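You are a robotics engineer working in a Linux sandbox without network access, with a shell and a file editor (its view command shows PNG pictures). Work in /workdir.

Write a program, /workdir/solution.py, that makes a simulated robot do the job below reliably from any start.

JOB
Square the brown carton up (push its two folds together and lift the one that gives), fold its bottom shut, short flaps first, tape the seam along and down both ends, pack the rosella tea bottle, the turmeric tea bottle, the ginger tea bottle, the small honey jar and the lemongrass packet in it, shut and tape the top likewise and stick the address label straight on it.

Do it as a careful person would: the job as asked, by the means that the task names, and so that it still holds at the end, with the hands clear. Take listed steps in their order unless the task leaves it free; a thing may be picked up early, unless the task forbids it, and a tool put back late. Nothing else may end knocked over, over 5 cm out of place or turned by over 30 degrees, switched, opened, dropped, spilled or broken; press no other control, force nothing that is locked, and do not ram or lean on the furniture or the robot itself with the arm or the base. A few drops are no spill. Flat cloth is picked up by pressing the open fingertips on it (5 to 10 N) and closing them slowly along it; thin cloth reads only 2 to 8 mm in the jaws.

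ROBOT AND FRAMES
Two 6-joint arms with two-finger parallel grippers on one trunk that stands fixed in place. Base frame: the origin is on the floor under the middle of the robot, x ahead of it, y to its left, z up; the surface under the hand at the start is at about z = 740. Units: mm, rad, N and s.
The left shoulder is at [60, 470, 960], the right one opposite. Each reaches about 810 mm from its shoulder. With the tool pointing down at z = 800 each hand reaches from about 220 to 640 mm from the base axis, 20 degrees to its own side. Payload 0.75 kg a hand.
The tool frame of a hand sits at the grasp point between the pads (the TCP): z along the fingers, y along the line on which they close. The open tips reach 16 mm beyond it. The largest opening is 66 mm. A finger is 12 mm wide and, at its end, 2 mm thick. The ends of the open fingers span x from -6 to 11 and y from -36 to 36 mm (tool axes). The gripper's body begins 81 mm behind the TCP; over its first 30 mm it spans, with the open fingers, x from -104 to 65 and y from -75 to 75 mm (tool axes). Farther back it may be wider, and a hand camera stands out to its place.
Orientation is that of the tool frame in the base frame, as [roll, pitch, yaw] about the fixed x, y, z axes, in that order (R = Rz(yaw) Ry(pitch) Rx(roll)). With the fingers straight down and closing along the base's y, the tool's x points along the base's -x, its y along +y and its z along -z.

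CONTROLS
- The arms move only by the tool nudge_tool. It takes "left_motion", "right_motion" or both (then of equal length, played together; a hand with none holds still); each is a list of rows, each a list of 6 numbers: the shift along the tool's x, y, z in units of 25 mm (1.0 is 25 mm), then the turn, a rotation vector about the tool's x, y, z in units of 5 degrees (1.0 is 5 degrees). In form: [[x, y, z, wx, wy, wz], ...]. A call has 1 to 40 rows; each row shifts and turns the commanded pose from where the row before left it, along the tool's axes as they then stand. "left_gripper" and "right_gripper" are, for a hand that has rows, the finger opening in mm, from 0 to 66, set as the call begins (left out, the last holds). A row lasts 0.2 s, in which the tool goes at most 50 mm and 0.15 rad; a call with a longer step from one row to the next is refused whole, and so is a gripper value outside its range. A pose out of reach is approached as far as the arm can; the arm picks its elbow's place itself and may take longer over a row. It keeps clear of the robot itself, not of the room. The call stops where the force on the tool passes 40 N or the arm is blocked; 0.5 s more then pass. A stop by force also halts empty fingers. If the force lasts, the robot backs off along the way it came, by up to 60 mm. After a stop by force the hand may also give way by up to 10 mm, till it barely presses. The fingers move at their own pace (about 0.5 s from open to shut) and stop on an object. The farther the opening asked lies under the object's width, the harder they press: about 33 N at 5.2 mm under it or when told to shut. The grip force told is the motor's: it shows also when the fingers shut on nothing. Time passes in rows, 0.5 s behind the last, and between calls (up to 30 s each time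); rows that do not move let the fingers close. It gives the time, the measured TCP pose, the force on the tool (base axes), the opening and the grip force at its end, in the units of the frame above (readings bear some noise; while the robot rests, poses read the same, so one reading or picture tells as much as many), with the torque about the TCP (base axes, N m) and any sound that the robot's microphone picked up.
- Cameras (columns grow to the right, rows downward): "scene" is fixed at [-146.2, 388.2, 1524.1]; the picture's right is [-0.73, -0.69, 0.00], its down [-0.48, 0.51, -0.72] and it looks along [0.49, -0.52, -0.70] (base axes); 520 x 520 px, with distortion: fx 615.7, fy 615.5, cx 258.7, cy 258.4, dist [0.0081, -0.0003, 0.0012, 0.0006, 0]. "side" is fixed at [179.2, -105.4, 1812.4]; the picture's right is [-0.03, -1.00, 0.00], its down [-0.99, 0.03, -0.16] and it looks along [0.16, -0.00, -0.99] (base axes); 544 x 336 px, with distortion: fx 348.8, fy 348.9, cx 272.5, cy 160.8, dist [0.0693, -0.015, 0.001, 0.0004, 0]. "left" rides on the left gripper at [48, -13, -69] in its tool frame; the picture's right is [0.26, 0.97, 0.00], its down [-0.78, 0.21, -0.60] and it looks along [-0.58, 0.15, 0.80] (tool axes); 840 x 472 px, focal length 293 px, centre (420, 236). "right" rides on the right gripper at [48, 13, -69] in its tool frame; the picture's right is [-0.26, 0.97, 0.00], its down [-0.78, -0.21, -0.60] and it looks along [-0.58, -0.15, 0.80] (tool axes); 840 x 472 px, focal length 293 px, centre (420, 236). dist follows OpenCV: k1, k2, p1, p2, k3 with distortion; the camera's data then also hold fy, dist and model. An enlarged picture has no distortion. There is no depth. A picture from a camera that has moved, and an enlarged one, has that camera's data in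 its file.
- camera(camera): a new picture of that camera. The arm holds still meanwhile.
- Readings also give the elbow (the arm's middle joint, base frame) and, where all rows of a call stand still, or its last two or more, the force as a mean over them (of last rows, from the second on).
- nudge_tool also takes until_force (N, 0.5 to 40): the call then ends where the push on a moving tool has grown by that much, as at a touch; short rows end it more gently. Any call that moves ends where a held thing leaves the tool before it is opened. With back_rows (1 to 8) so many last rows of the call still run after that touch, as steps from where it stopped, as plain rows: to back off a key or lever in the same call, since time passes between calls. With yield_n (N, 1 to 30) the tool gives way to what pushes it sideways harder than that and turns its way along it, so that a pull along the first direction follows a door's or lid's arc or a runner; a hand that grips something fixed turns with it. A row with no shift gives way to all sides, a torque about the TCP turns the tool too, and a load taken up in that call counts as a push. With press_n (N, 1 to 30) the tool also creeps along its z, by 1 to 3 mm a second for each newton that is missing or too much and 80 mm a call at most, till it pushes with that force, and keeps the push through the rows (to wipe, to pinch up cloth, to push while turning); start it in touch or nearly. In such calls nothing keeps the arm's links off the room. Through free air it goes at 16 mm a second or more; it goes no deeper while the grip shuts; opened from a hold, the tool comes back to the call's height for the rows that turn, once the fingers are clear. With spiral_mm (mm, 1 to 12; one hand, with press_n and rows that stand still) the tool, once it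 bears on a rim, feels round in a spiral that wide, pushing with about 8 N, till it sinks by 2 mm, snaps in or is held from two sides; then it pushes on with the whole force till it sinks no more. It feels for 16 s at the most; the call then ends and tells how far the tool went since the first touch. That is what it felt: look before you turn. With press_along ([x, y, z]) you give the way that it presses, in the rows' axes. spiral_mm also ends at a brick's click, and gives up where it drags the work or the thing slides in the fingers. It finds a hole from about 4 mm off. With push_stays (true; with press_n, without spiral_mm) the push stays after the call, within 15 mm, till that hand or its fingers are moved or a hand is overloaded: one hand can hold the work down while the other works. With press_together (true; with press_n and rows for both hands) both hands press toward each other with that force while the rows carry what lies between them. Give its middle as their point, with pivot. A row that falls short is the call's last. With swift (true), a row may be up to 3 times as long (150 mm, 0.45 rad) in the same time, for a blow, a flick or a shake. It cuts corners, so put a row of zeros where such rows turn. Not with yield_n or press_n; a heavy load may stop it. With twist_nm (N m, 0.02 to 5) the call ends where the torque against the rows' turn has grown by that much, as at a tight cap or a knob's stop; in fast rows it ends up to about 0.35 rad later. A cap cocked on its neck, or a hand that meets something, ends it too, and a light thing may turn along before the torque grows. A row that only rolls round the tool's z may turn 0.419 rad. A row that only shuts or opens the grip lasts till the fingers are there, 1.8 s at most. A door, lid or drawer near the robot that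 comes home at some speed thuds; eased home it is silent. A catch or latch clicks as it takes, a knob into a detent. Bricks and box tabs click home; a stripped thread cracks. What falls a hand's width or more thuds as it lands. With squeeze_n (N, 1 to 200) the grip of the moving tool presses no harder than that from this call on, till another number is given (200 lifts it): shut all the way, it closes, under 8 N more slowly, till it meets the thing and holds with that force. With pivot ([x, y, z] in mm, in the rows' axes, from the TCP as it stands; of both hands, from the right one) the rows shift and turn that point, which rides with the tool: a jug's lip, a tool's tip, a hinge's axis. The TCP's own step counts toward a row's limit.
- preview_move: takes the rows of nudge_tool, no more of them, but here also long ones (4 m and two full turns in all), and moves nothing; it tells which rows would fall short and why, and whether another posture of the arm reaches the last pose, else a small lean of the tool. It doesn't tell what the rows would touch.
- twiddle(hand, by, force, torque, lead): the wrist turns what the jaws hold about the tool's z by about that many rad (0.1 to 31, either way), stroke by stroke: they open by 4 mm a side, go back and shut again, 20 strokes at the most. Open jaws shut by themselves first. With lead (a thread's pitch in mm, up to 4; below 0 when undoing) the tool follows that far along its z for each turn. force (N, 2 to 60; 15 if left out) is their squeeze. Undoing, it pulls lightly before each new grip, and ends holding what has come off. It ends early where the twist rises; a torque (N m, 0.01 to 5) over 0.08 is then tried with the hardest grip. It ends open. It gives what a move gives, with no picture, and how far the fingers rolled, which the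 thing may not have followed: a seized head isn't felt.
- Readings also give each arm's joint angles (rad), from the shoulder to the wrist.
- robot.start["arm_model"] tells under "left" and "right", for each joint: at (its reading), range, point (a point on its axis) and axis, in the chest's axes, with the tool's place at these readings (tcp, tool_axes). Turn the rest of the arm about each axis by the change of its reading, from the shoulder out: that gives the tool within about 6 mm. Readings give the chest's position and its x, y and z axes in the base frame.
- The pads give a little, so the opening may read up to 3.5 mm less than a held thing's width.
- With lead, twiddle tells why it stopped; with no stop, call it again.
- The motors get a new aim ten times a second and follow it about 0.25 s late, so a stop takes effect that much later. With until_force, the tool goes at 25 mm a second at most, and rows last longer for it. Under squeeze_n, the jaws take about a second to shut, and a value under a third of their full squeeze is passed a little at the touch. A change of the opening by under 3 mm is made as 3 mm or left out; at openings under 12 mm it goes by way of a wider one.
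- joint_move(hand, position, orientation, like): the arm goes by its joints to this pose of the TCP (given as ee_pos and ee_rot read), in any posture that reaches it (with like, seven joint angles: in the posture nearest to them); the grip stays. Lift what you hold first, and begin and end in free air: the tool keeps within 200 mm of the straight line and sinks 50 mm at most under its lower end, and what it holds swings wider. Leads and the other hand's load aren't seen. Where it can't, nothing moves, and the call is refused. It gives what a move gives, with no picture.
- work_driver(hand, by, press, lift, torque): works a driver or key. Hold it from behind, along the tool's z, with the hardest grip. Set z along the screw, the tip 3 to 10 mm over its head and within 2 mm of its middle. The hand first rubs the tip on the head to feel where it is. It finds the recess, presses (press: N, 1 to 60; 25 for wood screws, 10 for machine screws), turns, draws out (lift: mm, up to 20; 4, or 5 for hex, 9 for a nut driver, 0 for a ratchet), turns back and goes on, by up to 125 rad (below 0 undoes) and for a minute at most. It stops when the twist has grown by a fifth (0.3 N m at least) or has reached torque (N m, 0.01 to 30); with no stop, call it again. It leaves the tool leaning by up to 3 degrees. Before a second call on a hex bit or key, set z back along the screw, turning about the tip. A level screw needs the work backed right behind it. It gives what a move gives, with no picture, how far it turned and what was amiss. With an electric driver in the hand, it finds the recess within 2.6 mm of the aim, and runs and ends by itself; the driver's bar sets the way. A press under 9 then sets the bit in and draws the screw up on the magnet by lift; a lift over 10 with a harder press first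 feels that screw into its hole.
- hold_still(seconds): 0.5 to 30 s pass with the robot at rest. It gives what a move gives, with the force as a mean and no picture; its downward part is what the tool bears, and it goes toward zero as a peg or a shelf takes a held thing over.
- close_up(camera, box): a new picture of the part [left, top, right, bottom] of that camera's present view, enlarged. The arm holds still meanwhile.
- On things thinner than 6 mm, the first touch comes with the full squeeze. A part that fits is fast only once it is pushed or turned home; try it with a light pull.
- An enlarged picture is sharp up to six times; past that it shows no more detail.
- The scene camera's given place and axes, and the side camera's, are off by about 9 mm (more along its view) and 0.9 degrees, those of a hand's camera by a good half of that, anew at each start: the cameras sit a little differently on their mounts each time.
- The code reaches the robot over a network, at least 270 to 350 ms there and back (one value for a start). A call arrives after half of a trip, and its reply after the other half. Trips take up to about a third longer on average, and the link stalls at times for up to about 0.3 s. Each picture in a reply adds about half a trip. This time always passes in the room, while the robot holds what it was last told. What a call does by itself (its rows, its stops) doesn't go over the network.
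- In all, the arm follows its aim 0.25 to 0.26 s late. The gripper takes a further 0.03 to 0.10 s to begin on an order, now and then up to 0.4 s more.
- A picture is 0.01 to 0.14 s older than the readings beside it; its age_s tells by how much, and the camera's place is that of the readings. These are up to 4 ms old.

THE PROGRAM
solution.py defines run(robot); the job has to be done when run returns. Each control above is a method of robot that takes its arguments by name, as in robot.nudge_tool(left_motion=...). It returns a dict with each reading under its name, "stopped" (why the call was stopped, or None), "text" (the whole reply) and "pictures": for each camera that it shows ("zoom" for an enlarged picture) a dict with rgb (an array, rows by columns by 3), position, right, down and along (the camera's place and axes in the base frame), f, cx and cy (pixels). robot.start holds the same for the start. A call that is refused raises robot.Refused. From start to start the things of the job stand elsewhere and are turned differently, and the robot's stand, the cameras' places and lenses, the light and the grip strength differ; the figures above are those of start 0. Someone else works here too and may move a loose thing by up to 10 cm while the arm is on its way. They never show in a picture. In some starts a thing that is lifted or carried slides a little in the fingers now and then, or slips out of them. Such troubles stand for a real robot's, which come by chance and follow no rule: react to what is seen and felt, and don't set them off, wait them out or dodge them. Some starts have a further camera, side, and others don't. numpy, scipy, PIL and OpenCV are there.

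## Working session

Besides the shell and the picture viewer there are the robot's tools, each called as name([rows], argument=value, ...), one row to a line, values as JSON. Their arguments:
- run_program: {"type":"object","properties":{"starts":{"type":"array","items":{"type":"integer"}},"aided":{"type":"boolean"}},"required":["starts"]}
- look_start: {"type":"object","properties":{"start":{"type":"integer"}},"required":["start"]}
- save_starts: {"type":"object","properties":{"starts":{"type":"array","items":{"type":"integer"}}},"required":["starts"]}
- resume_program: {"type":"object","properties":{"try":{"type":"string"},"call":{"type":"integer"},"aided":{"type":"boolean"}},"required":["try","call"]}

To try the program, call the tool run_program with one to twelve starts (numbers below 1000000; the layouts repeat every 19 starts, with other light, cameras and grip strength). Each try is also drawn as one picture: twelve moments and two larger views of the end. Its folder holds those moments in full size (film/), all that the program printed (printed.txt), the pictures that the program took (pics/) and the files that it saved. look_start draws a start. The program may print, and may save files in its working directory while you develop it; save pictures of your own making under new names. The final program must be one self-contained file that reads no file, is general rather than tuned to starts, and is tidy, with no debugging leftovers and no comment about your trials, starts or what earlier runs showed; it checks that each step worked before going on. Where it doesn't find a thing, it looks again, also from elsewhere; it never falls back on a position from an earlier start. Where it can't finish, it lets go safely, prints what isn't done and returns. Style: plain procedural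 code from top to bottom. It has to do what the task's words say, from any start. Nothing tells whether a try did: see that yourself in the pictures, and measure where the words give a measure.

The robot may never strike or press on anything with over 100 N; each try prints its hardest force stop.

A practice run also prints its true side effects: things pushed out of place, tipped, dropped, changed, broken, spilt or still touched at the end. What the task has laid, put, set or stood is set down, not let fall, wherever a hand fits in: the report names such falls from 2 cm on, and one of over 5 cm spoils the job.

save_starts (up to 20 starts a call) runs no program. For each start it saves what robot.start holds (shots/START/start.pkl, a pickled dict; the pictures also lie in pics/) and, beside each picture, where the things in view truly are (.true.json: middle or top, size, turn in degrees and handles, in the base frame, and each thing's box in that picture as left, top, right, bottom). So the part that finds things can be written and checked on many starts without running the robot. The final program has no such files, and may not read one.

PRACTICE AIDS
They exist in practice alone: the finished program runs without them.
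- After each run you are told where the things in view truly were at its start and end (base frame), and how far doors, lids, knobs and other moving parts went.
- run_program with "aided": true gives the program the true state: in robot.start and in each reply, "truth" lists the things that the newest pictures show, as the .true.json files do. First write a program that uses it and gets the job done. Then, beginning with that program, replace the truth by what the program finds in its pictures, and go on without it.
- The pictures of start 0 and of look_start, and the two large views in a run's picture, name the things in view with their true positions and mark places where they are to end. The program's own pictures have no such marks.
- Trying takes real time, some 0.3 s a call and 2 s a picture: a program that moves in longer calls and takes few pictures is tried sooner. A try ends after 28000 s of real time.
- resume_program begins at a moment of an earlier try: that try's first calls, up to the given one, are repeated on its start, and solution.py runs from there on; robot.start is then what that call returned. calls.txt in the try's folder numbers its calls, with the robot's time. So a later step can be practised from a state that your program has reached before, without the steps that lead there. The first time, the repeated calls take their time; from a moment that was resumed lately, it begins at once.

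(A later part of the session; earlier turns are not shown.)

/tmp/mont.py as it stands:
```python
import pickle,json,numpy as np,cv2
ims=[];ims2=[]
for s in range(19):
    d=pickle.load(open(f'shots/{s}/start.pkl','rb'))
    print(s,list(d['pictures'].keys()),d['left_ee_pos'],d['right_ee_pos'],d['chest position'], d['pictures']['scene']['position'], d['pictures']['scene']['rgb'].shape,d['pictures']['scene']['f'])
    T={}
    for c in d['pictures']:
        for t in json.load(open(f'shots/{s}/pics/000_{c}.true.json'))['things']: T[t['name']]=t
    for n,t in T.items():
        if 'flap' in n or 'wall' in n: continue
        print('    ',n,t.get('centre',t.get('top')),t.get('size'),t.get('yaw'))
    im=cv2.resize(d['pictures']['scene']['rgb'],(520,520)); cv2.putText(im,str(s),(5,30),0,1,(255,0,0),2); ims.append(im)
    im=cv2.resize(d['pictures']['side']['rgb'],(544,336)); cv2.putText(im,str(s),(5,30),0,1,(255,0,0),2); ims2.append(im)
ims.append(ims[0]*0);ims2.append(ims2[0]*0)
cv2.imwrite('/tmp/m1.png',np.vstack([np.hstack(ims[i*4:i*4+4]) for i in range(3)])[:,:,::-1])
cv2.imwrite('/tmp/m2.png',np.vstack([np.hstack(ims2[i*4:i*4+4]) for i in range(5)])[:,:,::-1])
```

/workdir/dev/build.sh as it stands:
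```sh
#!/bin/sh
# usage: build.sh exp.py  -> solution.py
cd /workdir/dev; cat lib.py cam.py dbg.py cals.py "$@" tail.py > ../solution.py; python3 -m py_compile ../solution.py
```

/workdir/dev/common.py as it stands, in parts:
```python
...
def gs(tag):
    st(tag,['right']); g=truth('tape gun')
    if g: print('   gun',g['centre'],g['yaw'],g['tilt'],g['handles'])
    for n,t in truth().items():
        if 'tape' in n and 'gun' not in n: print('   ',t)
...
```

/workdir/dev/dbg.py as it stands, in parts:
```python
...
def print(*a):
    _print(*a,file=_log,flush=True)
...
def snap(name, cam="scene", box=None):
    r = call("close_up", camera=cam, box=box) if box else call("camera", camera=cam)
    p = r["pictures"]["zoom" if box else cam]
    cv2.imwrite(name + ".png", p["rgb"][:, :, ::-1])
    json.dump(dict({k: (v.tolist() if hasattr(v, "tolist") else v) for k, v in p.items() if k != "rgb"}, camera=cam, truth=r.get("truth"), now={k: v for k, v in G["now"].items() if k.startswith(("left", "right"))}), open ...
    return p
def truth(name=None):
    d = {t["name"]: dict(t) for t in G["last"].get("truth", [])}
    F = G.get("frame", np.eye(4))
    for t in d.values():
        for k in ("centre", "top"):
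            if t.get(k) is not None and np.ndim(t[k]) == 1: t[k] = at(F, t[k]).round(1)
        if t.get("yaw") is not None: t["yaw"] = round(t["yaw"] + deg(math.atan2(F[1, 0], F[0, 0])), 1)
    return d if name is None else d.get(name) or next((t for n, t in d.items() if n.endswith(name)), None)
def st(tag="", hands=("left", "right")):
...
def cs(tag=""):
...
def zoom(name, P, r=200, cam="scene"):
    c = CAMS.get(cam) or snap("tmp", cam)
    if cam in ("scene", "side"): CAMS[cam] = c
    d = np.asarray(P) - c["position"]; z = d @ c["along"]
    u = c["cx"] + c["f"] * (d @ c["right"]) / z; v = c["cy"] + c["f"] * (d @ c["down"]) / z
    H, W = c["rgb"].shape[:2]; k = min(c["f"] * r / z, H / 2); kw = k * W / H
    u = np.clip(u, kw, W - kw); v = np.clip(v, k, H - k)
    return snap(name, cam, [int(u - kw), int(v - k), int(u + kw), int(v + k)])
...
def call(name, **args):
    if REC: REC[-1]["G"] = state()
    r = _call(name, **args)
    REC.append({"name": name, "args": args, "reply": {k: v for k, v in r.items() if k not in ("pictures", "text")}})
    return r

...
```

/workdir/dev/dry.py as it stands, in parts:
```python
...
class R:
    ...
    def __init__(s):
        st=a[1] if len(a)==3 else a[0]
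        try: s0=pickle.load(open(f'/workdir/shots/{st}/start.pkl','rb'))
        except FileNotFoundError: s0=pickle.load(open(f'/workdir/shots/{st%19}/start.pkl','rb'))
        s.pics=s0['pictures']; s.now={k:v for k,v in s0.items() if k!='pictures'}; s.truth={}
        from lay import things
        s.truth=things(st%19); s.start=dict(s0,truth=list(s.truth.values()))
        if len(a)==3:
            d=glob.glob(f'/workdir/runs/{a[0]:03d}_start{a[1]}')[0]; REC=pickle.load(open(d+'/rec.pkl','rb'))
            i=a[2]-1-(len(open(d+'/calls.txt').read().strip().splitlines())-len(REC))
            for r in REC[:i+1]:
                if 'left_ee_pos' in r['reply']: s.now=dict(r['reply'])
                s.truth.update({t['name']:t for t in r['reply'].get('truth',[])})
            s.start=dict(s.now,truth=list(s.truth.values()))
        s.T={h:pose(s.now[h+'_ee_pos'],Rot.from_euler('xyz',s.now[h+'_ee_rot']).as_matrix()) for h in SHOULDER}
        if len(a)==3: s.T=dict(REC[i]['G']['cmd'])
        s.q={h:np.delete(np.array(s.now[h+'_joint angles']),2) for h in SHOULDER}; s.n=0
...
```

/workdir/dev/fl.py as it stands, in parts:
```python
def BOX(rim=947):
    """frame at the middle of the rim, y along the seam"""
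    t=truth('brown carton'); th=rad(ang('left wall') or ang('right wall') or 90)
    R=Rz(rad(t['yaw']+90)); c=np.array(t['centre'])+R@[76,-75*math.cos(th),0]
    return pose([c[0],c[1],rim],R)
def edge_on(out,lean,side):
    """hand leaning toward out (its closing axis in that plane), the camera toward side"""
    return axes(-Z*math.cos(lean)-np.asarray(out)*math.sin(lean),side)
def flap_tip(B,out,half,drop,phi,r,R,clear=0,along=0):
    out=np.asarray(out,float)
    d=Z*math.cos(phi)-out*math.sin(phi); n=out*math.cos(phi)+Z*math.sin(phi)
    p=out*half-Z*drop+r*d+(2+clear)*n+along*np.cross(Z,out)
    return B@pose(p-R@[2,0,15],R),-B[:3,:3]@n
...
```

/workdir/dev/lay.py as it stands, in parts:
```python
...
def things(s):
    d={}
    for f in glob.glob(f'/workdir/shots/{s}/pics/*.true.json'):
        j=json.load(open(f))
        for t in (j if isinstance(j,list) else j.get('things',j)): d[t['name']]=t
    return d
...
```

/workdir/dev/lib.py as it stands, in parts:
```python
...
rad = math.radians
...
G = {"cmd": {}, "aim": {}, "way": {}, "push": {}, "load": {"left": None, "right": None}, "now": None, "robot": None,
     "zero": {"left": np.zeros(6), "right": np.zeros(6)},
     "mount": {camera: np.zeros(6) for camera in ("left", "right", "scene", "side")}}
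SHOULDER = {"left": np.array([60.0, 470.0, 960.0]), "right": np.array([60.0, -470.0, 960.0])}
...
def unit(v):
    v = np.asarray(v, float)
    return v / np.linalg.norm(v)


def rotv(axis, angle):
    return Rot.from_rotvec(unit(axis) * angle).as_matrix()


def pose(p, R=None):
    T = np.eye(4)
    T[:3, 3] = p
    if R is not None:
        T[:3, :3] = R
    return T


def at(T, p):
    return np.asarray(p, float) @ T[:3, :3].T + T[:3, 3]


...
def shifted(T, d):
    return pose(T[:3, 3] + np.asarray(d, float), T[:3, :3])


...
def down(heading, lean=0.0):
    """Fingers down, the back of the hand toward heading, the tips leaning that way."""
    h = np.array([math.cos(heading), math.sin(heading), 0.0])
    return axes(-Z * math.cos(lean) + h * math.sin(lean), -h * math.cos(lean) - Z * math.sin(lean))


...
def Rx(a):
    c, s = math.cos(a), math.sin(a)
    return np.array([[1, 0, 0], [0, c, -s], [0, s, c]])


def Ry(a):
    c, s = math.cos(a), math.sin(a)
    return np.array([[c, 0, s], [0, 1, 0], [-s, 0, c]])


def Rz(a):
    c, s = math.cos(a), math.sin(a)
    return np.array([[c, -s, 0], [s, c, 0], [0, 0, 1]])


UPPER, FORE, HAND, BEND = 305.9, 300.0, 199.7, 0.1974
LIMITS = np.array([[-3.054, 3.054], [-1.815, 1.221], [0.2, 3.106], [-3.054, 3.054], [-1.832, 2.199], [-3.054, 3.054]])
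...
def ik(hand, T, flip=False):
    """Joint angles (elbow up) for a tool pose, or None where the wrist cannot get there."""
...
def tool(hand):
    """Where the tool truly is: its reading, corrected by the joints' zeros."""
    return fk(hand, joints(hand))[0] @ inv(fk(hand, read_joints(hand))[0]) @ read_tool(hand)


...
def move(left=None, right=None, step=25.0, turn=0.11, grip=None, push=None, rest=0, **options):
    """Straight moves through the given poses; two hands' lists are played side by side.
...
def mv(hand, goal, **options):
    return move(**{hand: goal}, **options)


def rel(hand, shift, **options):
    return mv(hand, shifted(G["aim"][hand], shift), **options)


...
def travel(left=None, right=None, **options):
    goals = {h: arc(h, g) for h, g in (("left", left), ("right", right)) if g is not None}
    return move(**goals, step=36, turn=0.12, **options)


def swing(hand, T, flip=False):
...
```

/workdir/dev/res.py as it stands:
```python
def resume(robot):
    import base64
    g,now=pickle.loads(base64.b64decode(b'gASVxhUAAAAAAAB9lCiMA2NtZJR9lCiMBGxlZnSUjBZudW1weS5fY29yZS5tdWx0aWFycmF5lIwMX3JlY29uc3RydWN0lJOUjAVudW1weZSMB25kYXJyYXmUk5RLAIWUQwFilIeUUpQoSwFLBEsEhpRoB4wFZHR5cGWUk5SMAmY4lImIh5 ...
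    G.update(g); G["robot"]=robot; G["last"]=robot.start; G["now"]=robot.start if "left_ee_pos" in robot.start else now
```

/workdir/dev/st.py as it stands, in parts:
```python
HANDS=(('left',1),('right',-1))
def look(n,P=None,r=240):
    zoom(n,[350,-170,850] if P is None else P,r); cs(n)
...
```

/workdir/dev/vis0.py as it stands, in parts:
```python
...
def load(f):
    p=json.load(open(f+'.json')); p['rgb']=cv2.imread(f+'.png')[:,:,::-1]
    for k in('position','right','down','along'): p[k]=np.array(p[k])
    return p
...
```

View /tmp/a.png

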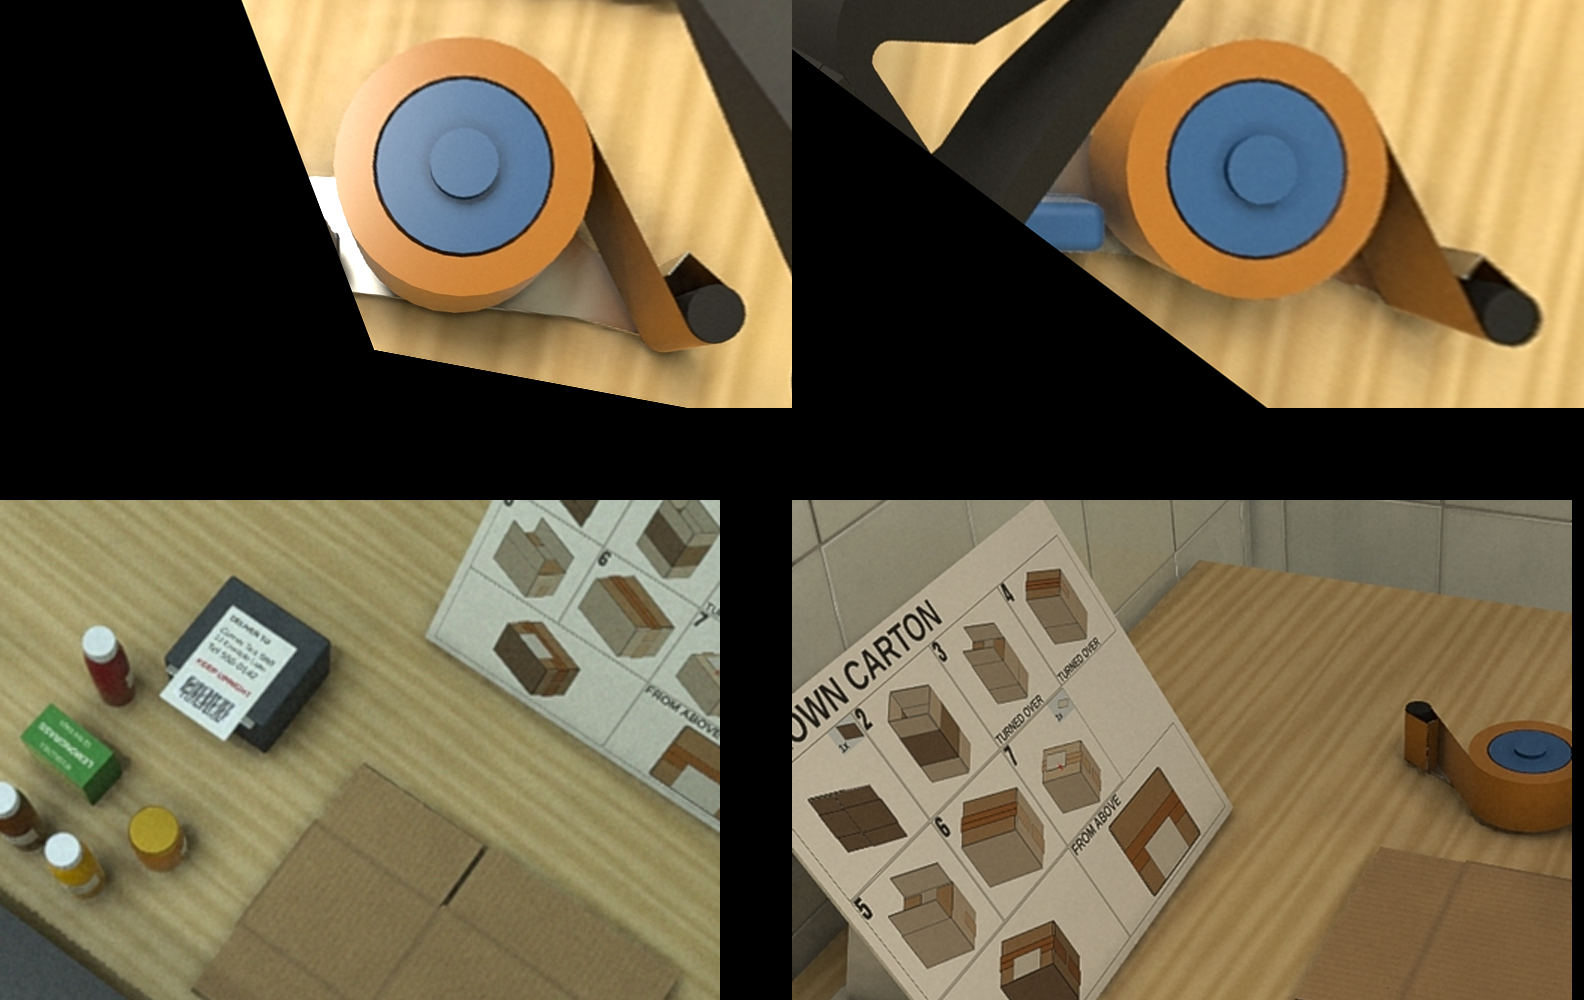

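```bash
cd /workdir/dev && cat > t6.py <<'E'
from lib import *
def gunpose(B,y,z,psi,beta,grip):
    K=B@pose([0,y,z],Rx(-psi)@np.diag([1.,-1,-1]))
    return K@pose([0,33.5,-grip],Ry(beta))
W=[(-140,-50,(-15,0)),(-126,0,(-15,0,15)),(-114,12,(-15,0,15)),(0,12,(0,15)),(100,12,(0,15)),(126,0,(40,)),(126,-50,(45,60)),(126,-50,(28,)),(150,-30,(28,))]
def margin(T,n6=False):
    w=T[:3,3]-T[:3,2]*HAND-SHOULDER['right']; q=ik('right',T)
    if q is None: return -1,'r'
    m=np.r_[(605.9-np.linalg.norm(w))/200,np.minimum(q-LIMITS[:,0],LIMITS[:,1]-q)]
    return m.min(),'r012345'[m.argmin()]
for cx,cy in ((355,-130),(355,-180),(355,-230),(400,-180)):
  print(cx,cy)
  for beta,grip in ((-45,195),(-30,225),(-15,230),(0,230),(15,230),(30,225),(45,195)):
    s=''
    for yaw in range(0,360,15):
        m=min(max(margin(gunpose(pose([cx,cy,rim],Rz(rad(yaw))),y,z,rad(p),rad(beta),grip)) for p in ps) for rim in (947,878) for y,z,ps in W)
        if m[0]>0.05: s+=f' {yaw}:{m[0]:.2f}/{m[1]}'
    print('  ',beta,s)
E
python3 t6.py
```

```text
355 -130
   -45  195:0.25/r 210:0.49/r 225:0.55/r 240:0.19/r
   -30  210:0.20/r 225:0.18/r
   -15 
   0 
   15 
   30  60:0.06/5 75:0.10/r
   45  45:0.20/5 60:0.15/5 75:0.32/5
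355 -180
   -45  180:0.23/r 195:0.46/r 210:0.69/r 225:0.54/r 240:0.20/r
   -30  195:0.19/r 210:0.39/r 225:0.17/r
   -15  210:0.17/r
   0 
   15 
   30  60:0.05/5 75:0.18/5
   45  30:0.23/r 45:0.11/5 60:0.13/5 75:0.28/5
355 -230
   -45  150:0.05/r 165:0.23/r 180:0.43/r 195:0.66/r 210:0.84/4 225:0.51/r 240:0.20/r
   -30  180:0.20/r 195:0.38/r 210:0.47/r 225:0.15/r
   -15  195:0.18/r 210:0.20/4
   0 
   15  45:0.11/5 60:0.12/5 75:0.06/r
   30  30:0.08/r 45:0.16/5 60:0.17/5 75:0.16/5
   45  15:0.13/r 30:0.39/5 45:0.28/5 60:0.29/5 75:0.20/5 105:0.09/r
400 -180
   -45  180:0.16/r 195:0.40/r 210:0.64/r 225:0.35/r
   -30  195:0.12/r 210:0.33/r
   -15  210:0.09/r
   0 
   15 
   30  45:0.10/5 60:0.16/5
   45  30:0.21/r 45:0.20/5 60:0.28/5
```

```bash
cd /workdir/dev && cat >> fl.py <<'E'
def facing(hand,p,lean,turn=0):
    d=np.asarray(p)-SHOULDER[hand]
    return down(math.atan2(d[1],d[0])+turn,lean)
def longs(B,r=52,F=4):
    R={h:B[:3,:3].T@facing(h,B[:3,3],rad(40)) for h,s in HANDS}
    def go(phis,F,clear=0,**k):
        P={h:[flap_tip(B,s*X,76.8,0,rad(p),r,R[h],clear) for p in phis] for h,s in HANDS}
        move(**{h:[p[0] for p in P[h]] for h in P},push={h:P[h][-1][1]*F for h in P},**k); st(f'l{phis[-1]}'); cs()
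    travel(**{h:shifted(flap_tip(B,s*X,76.8,0,0,r,R[h],35)[0],[0,0,55]) for h,s in HANDS},grip=0)
    go([0],0,30)
    go([0],0,4,step=8)
    go([10,20],F*.7,step=6); go([30,45],F,step=6); look('z5',B[:3,3]); go([60,75],F,step=6); go([90],F+2,step=6)
    look('z6',B[:3,3])
    go([75,60,45],0,step=8)
    move(**{h:shifted(G['aim'][h],B[:3,:3]@[s*30,0,50]) for h,s in HANDS}); look('z7',B[:3,3])
def straddle(B,y=20,F=16):
    R=facing('left',B[:3,3],rad(40))
    def T(z): return pose(at(B,[0,y,z])-R@[4,0,16],R)
    mv('left',T(65),grip=66,rest=2)
    for z,f in ((40,2),(20,F/2),(4,F*.8),(2,F)):
        mv('left',T(z),push=[0,0,-f],step=5); st(f'hold{z}',['left']); cs()
    look('z8',B[:3,3])
E
cat > e25.py <<'E'
def run(robot):
    resume(robot); B=BOX(); print(B[:3,3])
    longs(B); B=BOX()
    rel('right',[0,-150,0])
    straddle(B)
E
./mkres.py 44 14 73 && ./build.sh common.py sq.py st.py fl.py res.py e25.py && ./dry.py 44 14 73
```

```text
/workdir/runs/044_start14 calls 73 rec 14 index 13 close_up
dry: calls 15 time 175 | last: z8 C=[ 291 -204  881] -26.1/90 bb=-1.4 fb=-1.4 lb=68.9 lw=87.4 rb=69.4 rw=87.4
```

resume_program(try="044_start14", call=73, aided=true)

```text
start 14: the program ran to its end; ended at 180 s after 20 calls; force stops 0; side effects: order carton left bottom is still touched; order carton back bottom is still touched; picture: runs/045_start14/film.png
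truly, at the start (base frame, mm): brown carton middle [363.0, -75.0, 742.0], turned -90.0 degrees; rosella tea bottle middle [421.0, 278.0, 795.0], turned 113.0 degrees; brown carton inside top [303.0, -75.0, 818.0], turned -90.0 degrees; turmeric tea bottle middle [247.0, 180.0, 795.0], turned -92.0 degrees; ginger tea bottle middle [251.0, 255.0, 795.0], turned -106.0 degrees; small honey jar middle [316.0, 140.0, 772.0], turned 88.0 degrees; lemongrass packet middle [334.0, 259.0, 770.0], turned 87.0 degrees; address label middle [478.0, 175.0, 815.0], turned -90.0 degrees; brown carton left wall middle [363.0, -40.0, 748.0], turned to 2.0 degrees (shut 90.0, open 0.0); brown carton left bottom flap middle [263.0, -40.0, 748.0], turned to 0.0 degrees (shut 90.0, open 0.0); brown carton front bottom flap middle [259.0, -75.0, 742.0], turned to 0.0 degrees (shut 90.0, open 0.0); brown carton left top flap middle [463.0, -40.0, 748.0], turned to 0.0 degrees (shut 90.0, open 0.0); brown carton front top flap middle [467.0, -75.0, 742.0], turned to 0.0 degrees (shut 90.0, open 0.0); brown carton back wall middle [363.0, -225.0, 751.0], turned to 178.0 degrees (shut 90.0, open 0.0); brown carton back bottom flap middle [259.0, -225.0, 751.0], turned to 0.0 degrees (shut 90.0, open 0.0); brown carton back top flap middle [467.0, -225.0, 751.0], turned to 0.0 degrees (shut 90.0, open 0.0)
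truly, at the end (base frame, mm): brown carton middle [321.0, -175.0, 881.0], turned -43.0 degrees; rosella tea bottle middle [421.0, 278.0, 795.0], turned 113.0 degrees; brown carton inside top [373.0, -119.0, 941.0], turned -43.0 degrees; turmeric tea bottle middle [247.0, 180.0, 795.0], turned -92.0 degrees; ginger tea bottle middle [251.0, 255.0, 795.0], turned -106.0 degrees; small honey jar middle [316.0, 140.0, 772.0], turned 88.0 degrees; lemongrass packet middle [334.0, 259.0, 770.0], turned 87.0 degrees; address label middle [478.0, 175.0, 815.0], turned -90.0 degrees; brown carton left bottom flap middle [321.0, -71.0, 951.0], turned to 78.2 degrees (shut 90.0, open 0.0); brown carton front bottom flap middle [321.0, -175.0, 985.0], turned to 0.7 degrees (shut 90.0, open 0.0); brown carton back bottom flap middle [430.0, -68.0, 985.0], turned to 1.1 degrees (shut 90.0, open 0.0); brown carton right bottom flap middle [432.0, -173.0, 957.0], turned to 69.4 degrees (shut 90.0, open 0.0); brown carton left wall middle [295.0, -44.0, 881.0], turned to 87.6 degrees (shut 90.0, open 0.0); brown carton back wall middle [431.0, -68.0, 881.0], turned to 92.4 degrees (shut 90.0, open 0.0); brown carton right wall middle [457.0, -198.0, 881.0], turned to 87.6 degrees (shut 90.0, open 0.0); brown carton left top flap middle [295.0, -44.0, 782.0], turned to -0.0 degrees (shut 90.0, open 0.0)
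truly, parts that move: brown carton left wall turns from 90 (shut) to 0 (open) degrees: 2 at the start, 2 to 89.9 on the way, 87.6 at the end; brown carton left bottom flap turns from 90 (shut) to 0 (open) degrees: 0 at the start, 0 to 129.1 on the way, 78.2 at the end; brown carton front bottom flap turns from 90 (shut) to 0 (open) degrees: 0 at the start, -1.9 to 7.6 on the way, 0.7 at the end; brown carton left top flap turns from 90 (shut) to 0 (open) degrees: 0 at the start, 0 to 0 on the way, -0 at the end; brown carton front top flap turns from 90 (shut) to 0 (open) degrees: 0 at the start, -3.2 to 1 on the way, -0.5 at the end; brown carton back wall turns from 90 (shut) to 0 (open) degrees: 178 at the start, 90.1 to 178 on the way, 92.4 at the end; brown carton back bottom flap turns from 90 (shut) to 0 (open) degrees: 0 at the start, -2.2 to 7.9 on the way, 1.1 at the end; brown carton back top flap turns from 90 (shut) to 0 (open) degrees: 0 at the start, 0 to 1.4 on the way, 1.4 at the end
```

```bash
cd /workdir/dev && ./log | cut -c1-200 && ./mont.py -c 4 -w 380 'z*'
```

```text
## /workdir/runs/045_start14
[327.8 -137.8 947.]
l0 t=150 |l [372 -31 1011] e=[-0.3 1.4 -0.7] F=[1 -2 3] g=0 |r [273 -243 1011] e=[-1.5 -1.4 -0.6] F=[0 -1 3] g=0
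 C=[291 -204 881] -26.1/90 bb=-1.4 fb=-1.4 ft=1 lb=68.9 lw=87.4 rb=69.4 rw=87.4
l0 t=152 |l [361 -56 1011] e=[0.2 0.1 -1.] F=[-5 10 -2] g=0 |r [285 -220 1011] e=[-1.2 -1.6 -0.5] F=[-3 -3 -2] g=0
 C=[291 -205 881] -26.1/90 bb=-0.5 fb=-1.4 ft=1 lb=68.9 lw=87.1 rb=69.4 rw=87.1
l20 t=154 |l [372 -63 1009] e=[20.7 12.7 -0.1] F=[-3 19 0] g=0 |r [293 -204 1004] e=[-2.8 -5.5 -5.] F=[-9 -14 0] g=0
 C=[301 -201 881] -31.1/90 bb=7.6 fb=7.5 ft=0.6 lb=69 lw=89.9 rb=69.6 rw=89.9
l45 t=156 |l [401 -62 1009] e=[57.8 31.6 11.1] F=[4 22 10] g=0 |r [295 -188 987] e=[-9.1 -6.2 -10.8] F=[-16 -19 2] g=0
 C=[312 -190 881] -39.1/90 bb=7.8 fb=7.6 ft=-0.1 lb=69.2 lw=89.9 rb=69.7 rw=89.9
z5 C=[312 -190 881] -39.1/90 bb=7.9 fb=7.6 ft=-0.1 lb=69.3 lw=89.9 rb=69.7 rw=89.9
l75 t=159 |l [413 -59 1008] e=[0. 0. 0.] F=[1 1 0] g=0 |r [297 -183 976] e=[0. 0. 0.] F=[3 3 -1] g=0 STOP stopped in row 4 (left hand): the arm was blocked (hand on something outside); the command
 C=[318 -186 881] -41.1/90 bb=6.3 fb=2.6 ft=-1.4 lb=68.9 lw=89.8 rb=69.5 rw=89.8
l90 t=163 |l [426 -53 1000] e=[0. 0. 0.] F=[0 2 -1] g=0 |r [302 -176 958] e=[0. 0. 0.] F=[1 1 2] g=0 STOP stopped in row 17 (left hand): the arm was blocked (hand on something outside); the comman
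 C=[325 -180 881] -42.1/90 bb=5.7 fb=1.5 ft=-3.2 lb=68.9 lw=89.8 rb=69.5 rw=89.8
z6 C=[325 -180 881] -42.1/90 bb=5.2 fb=1.5 ft=-3.2 lb=68.9 lw=89.8 rb=69.4 rw=89.8
l45 t=167 |l [429 -53 1002] e=[0. 0. 0.] F=[2 -1 0] g=0 |r [304 -174 971] e=[0. 0. 0.] F=[1 2 2] g=0 STOP stopped in row 14 (left hand): the arm was blocked (hand on something outside); the comman
 C=[330 -179 881] -41.1/89 bb=5.3 fb=2.2 ft=-1.8 lb=68.9 lw=89.4 rb=69.5 rw=89.4
z7 C=[331 -178 881] -41.1/90 bb=1.5 fb=1.4 ft=-0.5 lb=68.8 lw=88.5 rb=69.4 rw=88.5
hold40 t=175 |l [360 -105 1010] e=[-5.2 -2.1 8.3] F=[0 -1 3] g=66
 C=[331 -178 881] -41.1/90 bb=1.5 fb=1.4 lb=68.8 lw=88.5 rb=69.4 rw=88.5
hold20 t=177 |l [358 -103 975] e=[-6.6 -0.6 -6.4] F=[1 -3 7] g=66
 C=[325 -174 881] -42.1/90 bb=0.7 fb=1 lb=77.4 lw=87.5 rb=69.3 rw=87.5
hold4 t=178 |l [358 -105 975] e=[-6.3 -2.6 9.6] F=[-2 1 23] g=66
 C=[324 -175 881] -42.1/90 bb=0.9 fb=0.7 lb=77.8 lw=87.5 rb=69.4 rw=87.5
hold2 t=179 |l [359 -106 975] e=[-6. -3.7 11.4] F=[-4 1 29] g=66
 C=[325 -176 881] -42.1/90 bb=1.1 fb=0.7 lb=78.2 lw=87.6 rb=69.4 rw=87.6
z8 C=[325 -176 881] -42.1/90 bb=1.1 fb=0.7 lb=78.2 lw=87.6 rb=69.4 rw=87.6
['/workdir/runs/045_start14'] 4
```

View /tmp/a.png

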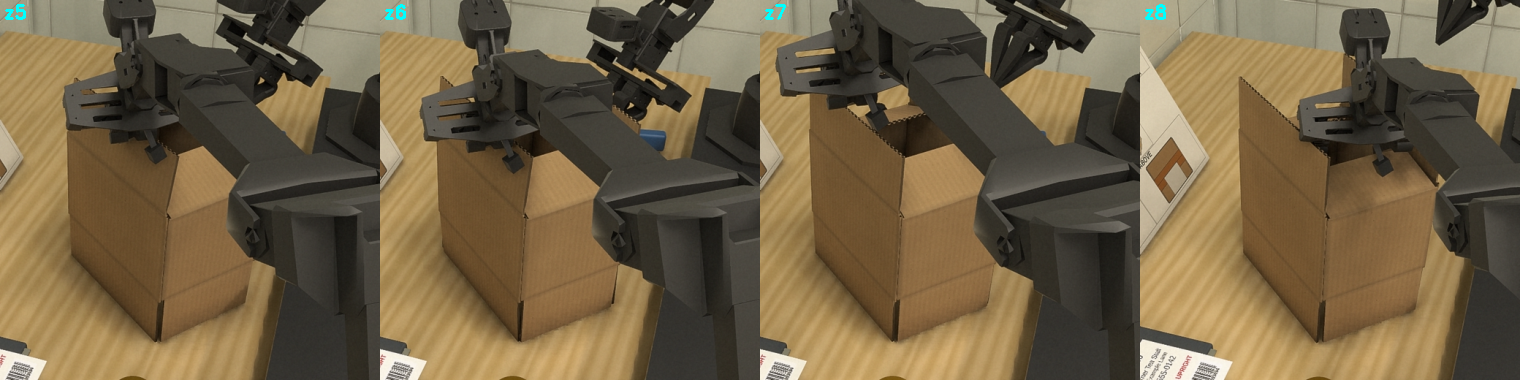

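```bash
cd /workdir/dev
cat > e26.py <<'E'
def run(robot):
    resume(robot); B=BOX()
    def go(ws,F,**k):
        P={h:[flap_tip(B,s*Y,111.5,3.5,rad(p),r,Ry(rad(-8))@edge_on(s*Y,rad(l),-X)) for p,r,l in ws] for h,s in HANDS}
        move(**{h:[p[0] for p in P[h]] for h in P},push={h:P[h][-1][1]*F for h in P},step=6,**k); st(f's{ws[-1]}'); cs()
    def release():
        go([(110,52,15),(95,52,15)],0); go([(80,52,15),(60,52,15)],0)
    go([(60,52,15)],0)
    go([(90,52,15),(110,52,15),(130,50,12)],4)
    call('hold_still',seconds=25); st(); cs('held')
    release()
    go([(90,52,15),(110,52,15),(130,48,10),(145,44,4)],5); look('z1',B[:3,3])
    go([(130,48,10)],2); release()
    go([(90,52,15),(110,52,15),(130,48,10),(145,44,4),(160,40,-5)],6)
    go([(170,40,-8)],8); look('z2',B[:3,3])
    go([(145,44,4),(130,48,10)],2); release()
    move(**{h:shifted(G['aim'][h],B[:3,:3]@[0,s*30,0]+[0,s*25,70]) for h,s in HANDS}); look('z4',B[:3,3])
E
./build.sh common.py sq.py st.py fl.py res.py e26.py && ./dry.py 44 14 73
```

```text
dry: calls 0 time 142 | last: ["move(**{h:[p[0] for p in P[h]] for h in P},push={h:P[h][-1][1]*F for h in P},step=6,**k); st(f's{ws[-1]}'); cs()", 'raise Trouble(f"the {h} hand cannot reach {np.round(poses[h][-1][:3, 3])}")', '<run_path>.Trouble: the left hand cannot reach [ 264. -106.  986.]'] None
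```

```bash
cd /workdir/dev && python3 - <<'E'
s=open('e26.py').read()
s=s.replace("Ry(rad(-8))@edge_on(s*Y,rad(l),-X)","Ry(rad(8*s))@edge_on(s*Y,rad(l),s*X)")
s=s.replace("    go([(60,52,15)],0)\n","    mv('left',shifted(G['aim']['left'],[0,60,10])); swing('left',shifted(flap_tip(B,Y,111.5,3.5,rad(60),52,Ry(rad(8))@edge_on(Y,rad(15),X))[0],[0,20,70]))\n    go([(60,52,15)],0)\n")
open('e26.py','w').write(s)
E
./build.sh common.py sq.py st.py fl.py res.py e26.py && ./dry.py 44 14 73
```

```text
dry: calls 1 time 144 | last: ['way = np.sign(q - joints(hand))', "TypeError: unsupported operand type(s) for -: 'NoneType' and 'float'"] None
```

```bash
cd /workdir/dev && sed -i 's/\[0,20,70\]/[0,30,45]/; s/+\[0,s\*25,70\]/+[0,s*40,60]/' e26.py && ./build.sh common.py sq.py st.py fl.py res.py e26.py && ./dry.py 44 14 73
```

```text
dry: calls 11 time 193 | last: ["move(**{h:[p[0] for p in P[h]] for h in P},push={h:P[h][-1][1]*F for h in P},step=6,**k); st(f's{ws[-1]}'); cs()", 'raise Trouble(f"the {h} hand cannot reach {np.round(poses[h][-1][:3, 3])}")', '<run_path>.Trouble: the left hand cannot reach [243. -96. 922.]'] None
```

```bash
cd /workdir/dev && sed -i 's/Ry(rad(8\*s))@edge_on(s\*Y,rad(l),s\*X))/Ry(rad(12*s))@edge_on(s*Y,rad(l),s*X),0,8)/' e26.py && ./build.sh common.py sq.py st.py fl.py res.py e26.py && ./dry.py 44 14 73
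```

```text
dry: calls 12 time 198 | last: ["move(**{h:[p[0] for p in P[h]] for h in P},push={h:P[h][-1][1]*F for h in P},step=6,**k); st(f's{ws[-1]}'); cs()", 'raise Trouble(f"the {h} hand cannot reach {np.round(poses[h][-1][:3, 3])}")', '<run_path>.Trouble: the left hand cannot reach [ 235. -100.  919.]'] None
```

```bash
cd /workdir/dev && sed -i 's/(160,40,-5)/(160,40,0)/; s/(170,40,-8)/(170,40,-1)/; s/Ry(rad(12\*s))/Ry(rad(14 if s>0 else -8))/' e26.py && ./build.sh common.py sq.py st.py fl.py res.py e26.py && ./dry.py 44 14 73
```

```text
dry: calls 17 time 208 | last: z4 C=[ 291 -204  881] -26.1/90 bb=-1.4 fb=-1.4 lb=68.9 lw=87.4 rb=69.4 rw=87.4
```

resume_program(try="044_start14", call=73, aided=true)

```text
start 14: the program ran to its end; ended at 210 s after 21 calls; force stops 0; side effects: none; picture: runs/046_start14/film.png
truly, at the start (base frame, mm): brown carton middle [363.0, -75.0, 742.0], turned -90.0 degrees; rosella tea bottle middle [421.0, 278.0, 795.0], turned 113.0 degrees; brown carton inside top [303.0, -75.0, 818.0], turned -90.0 degrees; turmeric tea bottle middle [247.0, 180.0, 795.0], turned -92.0 degrees; ginger tea bottle middle [251.0, 255.0, 795.0], turned -106.0 degrees; small honey jar middle [316.0, 140.0, 772.0], turned 88.0 degrees; lemongrass packet middle [334.0, 259.0, 770.0], turned 87.0 degrees; address label middle [478.0, 175.0, 815.0], turned -90.0 degrees; brown carton left wall middle [363.0, -40.0, 748.0], turned to 2.0 degrees (shut 90.0, open 0.0); brown carton left bottom flap middle [263.0, -40.0, 748.0], turned to 0.0 degrees (shut 90.0, open 0.0); brown carton front bottom flap middle [259.0, -75.0, 742.0], turned to 0.0 degrees (shut 90.0, open 0.0); brown carton left top flap middle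 [463.0, -40.0, 748.0], turned to 0.0 degrees (shut 90.0, open 0.0); brown carton front top flap middle [467.0, -75.0, 742.0], turned to 0.0 degrees (shut 90.0, open 0.0); brown carton back wall middle [363.0, -225.0, 751.0], turned to 178.0 degrees (shut 90.0, open 0.0); brown carton back bottom flap middle [259.0, -225.0, 751.0], turned to 0.0 degrees (shut 90.0, open 0.0); brown carton back top flap middle [467.0, -225.0, 751.0], turned to 0.0 degrees (shut 90.0, open 0.0)
truly, at the end (base frame, mm): brown carton middle [286.0, -191.0, 881.0], turned -31.0 degrees; rosella tea bottle middle [421.0, 278.0, 795.0], turned 113.0 degrees; brown carton inside top [325.0, -125.0, 941.0], turned -31.0 degrees; turmeric tea bottle middle [247.0, 180.0, 795.0], turned -92.0 degrees; ginger tea bottle middle [251.0, 255.0, 795.0], turned -106.0 degrees; small honey jar middle [316.0, 140.0, 772.0], turned 88.0 degrees; lemongrass packet middle [334.0, 259.0, 770.0], turned 87.0 degrees; address label middle [478.0, 175.0, 815.0], turned -90.0 degrees; brown carton left bottom flap middle [264.0, -90.0, 937.0], turned to 98.7 degrees (shut 90.0, open 0.0); brown carton right bottom flap middle [393.0, -163.0, 937.0], turned to 99.3 degrees (shut 90.0, open 0.0); brown carton front bottom flap middle [286.0, -192.0, 985.0], turned to -1.4 degrees (shut 90.0, open 0.0); brown carton back bottom flap middle [371.0, -62.0, 985.0], turned to -1.4 degrees (shut 90.0, open 0.0); brown carton left wall middle [232.0, -70.0, 881.0], turned to 87.4 degrees (shut 90.0, open 0.0); brown carton right wall middle [425.0, -184.0, 881.0], turned to 87.4 degrees (shut 90.0, open 0.0); brown carton back wall middle [370.0, -62.0, 881.0], turned to 92.6 degrees (shut 90.0, open 0.0); brown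 carton left top flap middle [232.0, -70.0, 782.0], turned to -0.0 degrees (shut 90.0, open 0.0)
truly, parts that move: brown carton left wall turns from 90 (shut) to 0 (open) degrees: 2 at the start, 2 to 87.4 on the way, 87.4 at the end; brown carton left bottom flap turns from 90 (shut) to 0 (open) degrees: 0 at the start, 0 to 152 on the way, 98.7 at the end; brown carton front bottom flap turns from 90 (shut) to 0 (open) degrees: 0 at the start, -1.4 to 0 on the way, -1.4 at the end; brown carton left top flap turns from 90 (shut) to 0 (open) degrees: 0 at the start, 0 to 0 on the way, -0 at the end; brown carton front top flap turns from 90 (shut) to 0 (open) degrees: 0 at the start, 0 to 0 on the way, 0 at the end; brown carton back wall turns from 90 (shut) to 0 (open) degrees: 178 at the start, 92.6 to 178 on the way, 92.6 at the end; brown carton back bottom flap turns from 90 (shut) to 0 (open) degrees: 0 at the start, -1.4 to 0 on the way, -1.4 at the end; brown carton back top flap turns from 90 (shut) to 0 (open) degrees: 0 at the start, 0 to 0 on the way, 0 at the end
```

```bash
cd /workdir/dev && ./log | cut -c1-200
```

```text
## /workdir/runs/046_start14
s(60, 52, 15) t=151 |l [261 -111 981] e=[0. 1.6 -4.4] F=[-2 7 0] g=0 |r [394 -164 987] e=[-1.3 -1.8 1.3] F=[8 6 1] g=0
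 C=[291 -204 881] -26.1/90 bb=-1.4 fb=-1.4 lb=68.9 lw=87.4 rb=69.4 rw=87.4
s(130, 50, 12) t=155 |l [252 -112 923] e=[-5.9 -1. -4.7] F=[2 -6 5] g=0 |r [401 -169 926] e=[2.8 -5.2 -1.6] F=[0 0 5] g=0
 C=[291 -206 881] -26.1/90 bb=-1.4 fb=-1.4 lb=142 lw=87.3 rb=135.9 rw=87.3
 t=180 |l [252 -112 923] e=[-5.8 -1. -5.] F=[1 -2 5] g=0 |r [401 -169 925] e=[2.8 -5.3 -2.5] F=[-2 0 4] g=0
held C=[291 -206 881] -26.1/90 bb=-1.4 fb=-1.4 lb=141.9 lw=87.3 rb=136.7 rw=87.3
s(95, 52, 15) t=183 |l [267 -116 955] e=[-1.4 -0.4 -0.1] F=[-5 15 -3] g=0 |r [388 -161 956] e=[-0.6 -2.1 0.8] F=[1 1 -4] g=0
 C=[291 -206 881] -26.1/90 bb=-1.4 fb=-1.4 lb=97.5 lw=87.4 rb=96.4 rw=87.4
s(60, 52, 15) t=185 |l [261 -112 988] e=[0.5 0.2 2.] F=[1 -6 -2] g=0 |r [394 -163 985] e=[-1. -1. -1.2] F=[-1 0 -3] g=0
 C=[291 -206 881] -26.1/90 bb=-1.4 fb=-1.4 lb=89.1 lw=87.4 rb=82.8 rw=87.4
s(145, 44, 4) t=188 |l [243 -108 926] e=[-4.9 -2. 2.3] F=[0 9 4] g=0 |r [409 -173 923] e=[0.3 -4.3 -0.6] F=[5 7 2] g=0
 C=[289 -201 882] -27.1/90 bb=-1.4 fb=-1.4 lb=148.8 lw=86.7 rb=150.9 rw=86.7
z1 C=[289 -201 882] -27.1/90 bb=-1.4 fb=-1.4 lb=148.8 lw=86.7 rb=151 rw=86.7
s(130, 48, 10) t=191 |l [252 -111 931] e=[-4.3 -0.7 1.8] F=[6 -18 3] g=0 |r [401 -167 928] e=[0.9 -2.7 -1.] F=[-7 -4 2] g=0
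 C=[288 -201 881] -27.1/90 bb=-1.4 fb=-1.4 lb=133.1 lw=86.7 rb=135.3 rw=86.7
s(95, 52, 15) t=193 |l [268 -115 955] e=[0.5 0.8 -0.8] F=[-4 16 -3] g=0 |r [388 -161 956] e=[0.1 -2.5 0.5] F=[1 1 -5] g=0
 C=[290 -202 881] -28.1/90 bb=-1.4 fb=-1.4 lb=97.9 lw=87.4 rb=97.7 rw=87.4
s(60, 52, 15) t=195 |l [262 -111 988] e=[0.7 1.1 2.6] F=[1 -1 -5] g=0 |r [394 -164 986] e=[-1.3 -1.5 0.1] F=[-1 -1 -4] g=0
 C=[290 -202 881] -28.1/90 bb=-1.4 fb=-1.4 lb=97.8 lw=87.4 rb=97.7 rw=87.4
s(160, 40, 0) t=200 |l [239 -104 928] e=[0.6 -3.2 5.9] F=[3 5 4] g=0 |r [413 -169 926] e=[-4.5 4.2 4.4] F=[-2 7 3] g=0
 C=[289 -192 881] -28.1/90 bb=-1.4 fb=-1.4 lb=151.5 lw=85.6 rb=154.2 rw=85.6
s(170, 40, -1) t=201 |l [242 -99 927] e=[9.3 -0.3 7.7] F=[18 -26 4] g=0 |r [415 -165 926] e=[-8.2 10.4 6.1] F=[-17 3 10] g=0
 C=[291 -187 881] -29.1/90 bb=-1.4 fb=-1.4 lb=152 lw=86 rb=155.1 rw=86
z2 C=[291 -187 881] -29.1/90 bb=-1.4 fb=-1.4 lb=152 lw=86 rb=155.1 rw=86
s(130, 48, 10) t=203 |l [251 -111 928] e=[-5.8 -1.1 -0.8] F=[6 -19 2] g=0 |r [400 -167 928] e=[0.5 -3.1 -1.1] F=[-7 -3 2] g=0
 C=[290 -192 881] -29.1/90 bb=-1.4 fb=-1.4 lb=135.1 lw=86.4 rb=136.3 rw=86.4
s(95, 52, 15) t=205 |l [267 -115 955] e=[-0.6 0.3 -0.9] F=[-5 15 -3] g=0 |r [387 -161 956] e=[-1.1 -2.4 0.8] F=[2 1 -4] g=0
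 C=[291 -192 881] -30.1/90 bb=-1.4 fb=-1.4 lb=98.7 lw=87.4 rb=99.3 rw=87.4
s(60, 52, 15) t=208 |l [262 -112 987] e=[0.7 0.3 1.2] F=[1 -2 -5] g=0 |r [394 -164 988] e=[-1.5 -1.8 1.9] F=[-3 -1 -3] g=0
 C=[291 -192 881] -30.1/90 bb=-1.4 fb=-1.4 lb=98.7 lw=87.4 rb=99.3 rw=87.4
z4 C=[291 -192 881] -30.1/90 bb=-1.4 fb=-1.4 lb=98.7 lw=87.4 rb=99.3 rw=87.4
```

```bash
cd /workdir/dev
cat > gun.py <<'E'
NOSE=np.array([153.5,-17,-29.])
def gunK():
    """true gun frame (x handle->nose, y away from travel) from truth + closing axis"""
    g=truth('tape gun'); y=tool('right')[:3,1]
    h=at(G['frame'],np.array(g['handles'][0] if not isinstance(g['handles'][0],dict) else list(g['handles'][0].values())[1],float))
    x=np.array(g['centre'])-h; x=unit(x-(x@y)*y)
    return pose(g['centre'],np.column_stack([x,y,np.cross(x,y)]))
def pick_gun(beta=45,gx=-66,home=(400,-430)):
    travel(right=pose([380,-470,950],down(0)),grip=66); snap('tmp','right')
    g=truth('tape gun'); print(g)
    K=pose(g['centre'],Rz(rad(g['yaw']))); R=down(rad(g['yaw'])); p=at(K,[gx,-17,-4])
    mv('right',pose(p+[0,0,60],R)); mv('right',pose(p,R),step=10); st('at',['right'])
    rel('right',[0,0,0],grip=0,rest=4); st('grip',['right'])
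    nose=at(K,NOSE); ax=K[:3,1]
    def T(a):
        q=nose+rotv(ax,rad(a))@(p-nose); q[:2]=p[:2]+(np.array(home)-p[:2])*a/90
        return pose(q,rotv(ax,rad(max(0,a-90+beta)))@R)
    for A in ((10,20,30,45),(55,65),(75,90)):
        if A[0]==75: G['load']['right']=(4.5,Ry(rad(-beta))@[0,0,85])
        mv('right',[shifted(T(a),[0,0,max(0,a-65)*2]) for a in A],step=12); snap('tmp','side'); gs(f'a{A[-1]}')
    zoom('zg',at(tool('right'),[-50,0,50]),200)
E
cat > e25.py <<'E'
def run(robot):
    resume(robot); B=BOX(); print(B[:3,3])
    longs(B); B=BOX()
    rel('right',[0,-150,0])
    pick_gun()
    straddle(B)
E
./mkres.py 46 14 94 && ./build.sh common.py sq.py st.py fl.py gun.py res.py e25.py && ./dry.py 46 14 94; grep -h handles /tmp/dry/log.txt | head -1
```

```text
/workdir/runs/046_start14 calls 94 rec 21 index 20 close_up
dry: calls 11 time 234 | last: ["K=pose(g['centre'],Rz(rad(g['yaw']))); R=down(rad(g['yaw'])); p=at(K,[gx,-17,-4])", "TypeError: 'NoneType' object is not subscriptable"] None
```

```bash
cd /workdir/dev && python3 -c "
from lay import things
for s in (14,6): print([(n,t) for n,t in things(s).items() if 'gun' in n])
import json; print([t for t in json.load(open('/workdir/runs/019_start6/g0.json'))['truth'] if 'gun' in t['name']])"
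```

```text
[]
[]
[{'name': 'blue tape gun', 'centre': [372.0, -571.0, 769.0], 'size': [307.0, 125.0, 58.0], 'yaw': 10.0, 'tilt': 0, 'foot_top_z': [740.0, 798.0], 'handles': [[283.0, -604.0, 769.0]]}]
```

```bash
cd /workdir/dev && python3 - <<'E'
s=open('dry.py').read()
s=s.replace("s.truth=things(st%19);","s.truth=things(st%19); s.truth.setdefault('blue tape gun',{'name':'blue tape gun','centre':[372.,-471,769],'yaw':10.,'tilt':0,'handles':[[283.,-504,769]]});")
open('dry.py','w').write(s)
s=open('gun.py').read()
s=s.replace("np.array(g['handles'][0] if not isinstance(g['handles'][0],dict) else list(g['handles'][0].values())[1],float)","g['handles'][0]")
open('gun.py','w').write(s)
E
./build.sh common.py sq.py st.py fl.py gun.py res.py e25.py && ./dry.py 46 14 94
```

```text
dry: calls 16 time 246 | last: ["mv('right',[shifted(T(a),[0,0,max(0,a-65)*2]) for a in A],step=12); snap('tmp','side'); gs(f'a{A[-1]}')", 'return move(**{hand: goal}, **options)', 'raise Trouble(f"the {h} hand cannot reach {np.round(poses[h][-1][:3, 3])}")', '<run_path>.Trouble: the right hand cannot reach [ 400. -430. 1010.]'] (6, [0.13, 0.4, 1.38, -0.04, 2.06, -0.07], [0.14, 0.46, 1.28, -0.04, 2.18, -0.06])
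```

```bash
cd /workdir/dev && sed -i 's/Ry(beta))/Ry(beta)@Rz(math.pi))/; s/for beta,grip in .*:/for beta,grip in ((30,215),(45,207),(60,200),(90,200)):/; s/((355,-130),(355,-180),(355,-230),(400,-180))/((345,-100),(355,-150),(400,-100),(400,-150))/' t6.py && python3 t6.py
```

```text
345 -100
   30  60:0.25/r 75:0.11/r
   45  45:0.17/r 60:0.54/r 75:0.34/r 90:0.10/r
   60  30:0.09/r 45:0.45/r 60:0.82/r 75:0.54/r 90:0.22/3
   90  15:0.21/r 30:0.15/3 45:0.40/3 60:0.27/3
355 -150
   30  45:0.11/r 60:0.37/r 75:0.16/r
   45  45:0.39/r 60:0.61/r 75:0.37/r 90:0.15/r
   60  30:0.32/r 45:0.67/r 60:0.84/r 75:0.57/r 90:0.30/r 105:0.06/r
   90  0:0.13/r 15:0.16/5 30:0.37/3 45:0.18/3 60:0.09/3
400 -100
   30  60:0.12/r
   45  45:0.18/r 60:0.37/r 75:0.12/r
   60  30:0.08/r 45:0.46/r 60:0.60/r 75:0.31/r
   90  15:0.18/r 30:0.23/3 45:0.15/3 60:0.12/5
400 -150
   30  45:0.11/r 60:0.20/r
   45  45:0.39/r 60:0.43/r 75:0.19/r
   60  30:0.31/r 45:0.68/r 60:0.65/r 75:0.37/r 90:0.11/r
   90  0:0.08/r 15:0.08/5 30:0.43/3 45:0.15/5 60:0.19/3
```

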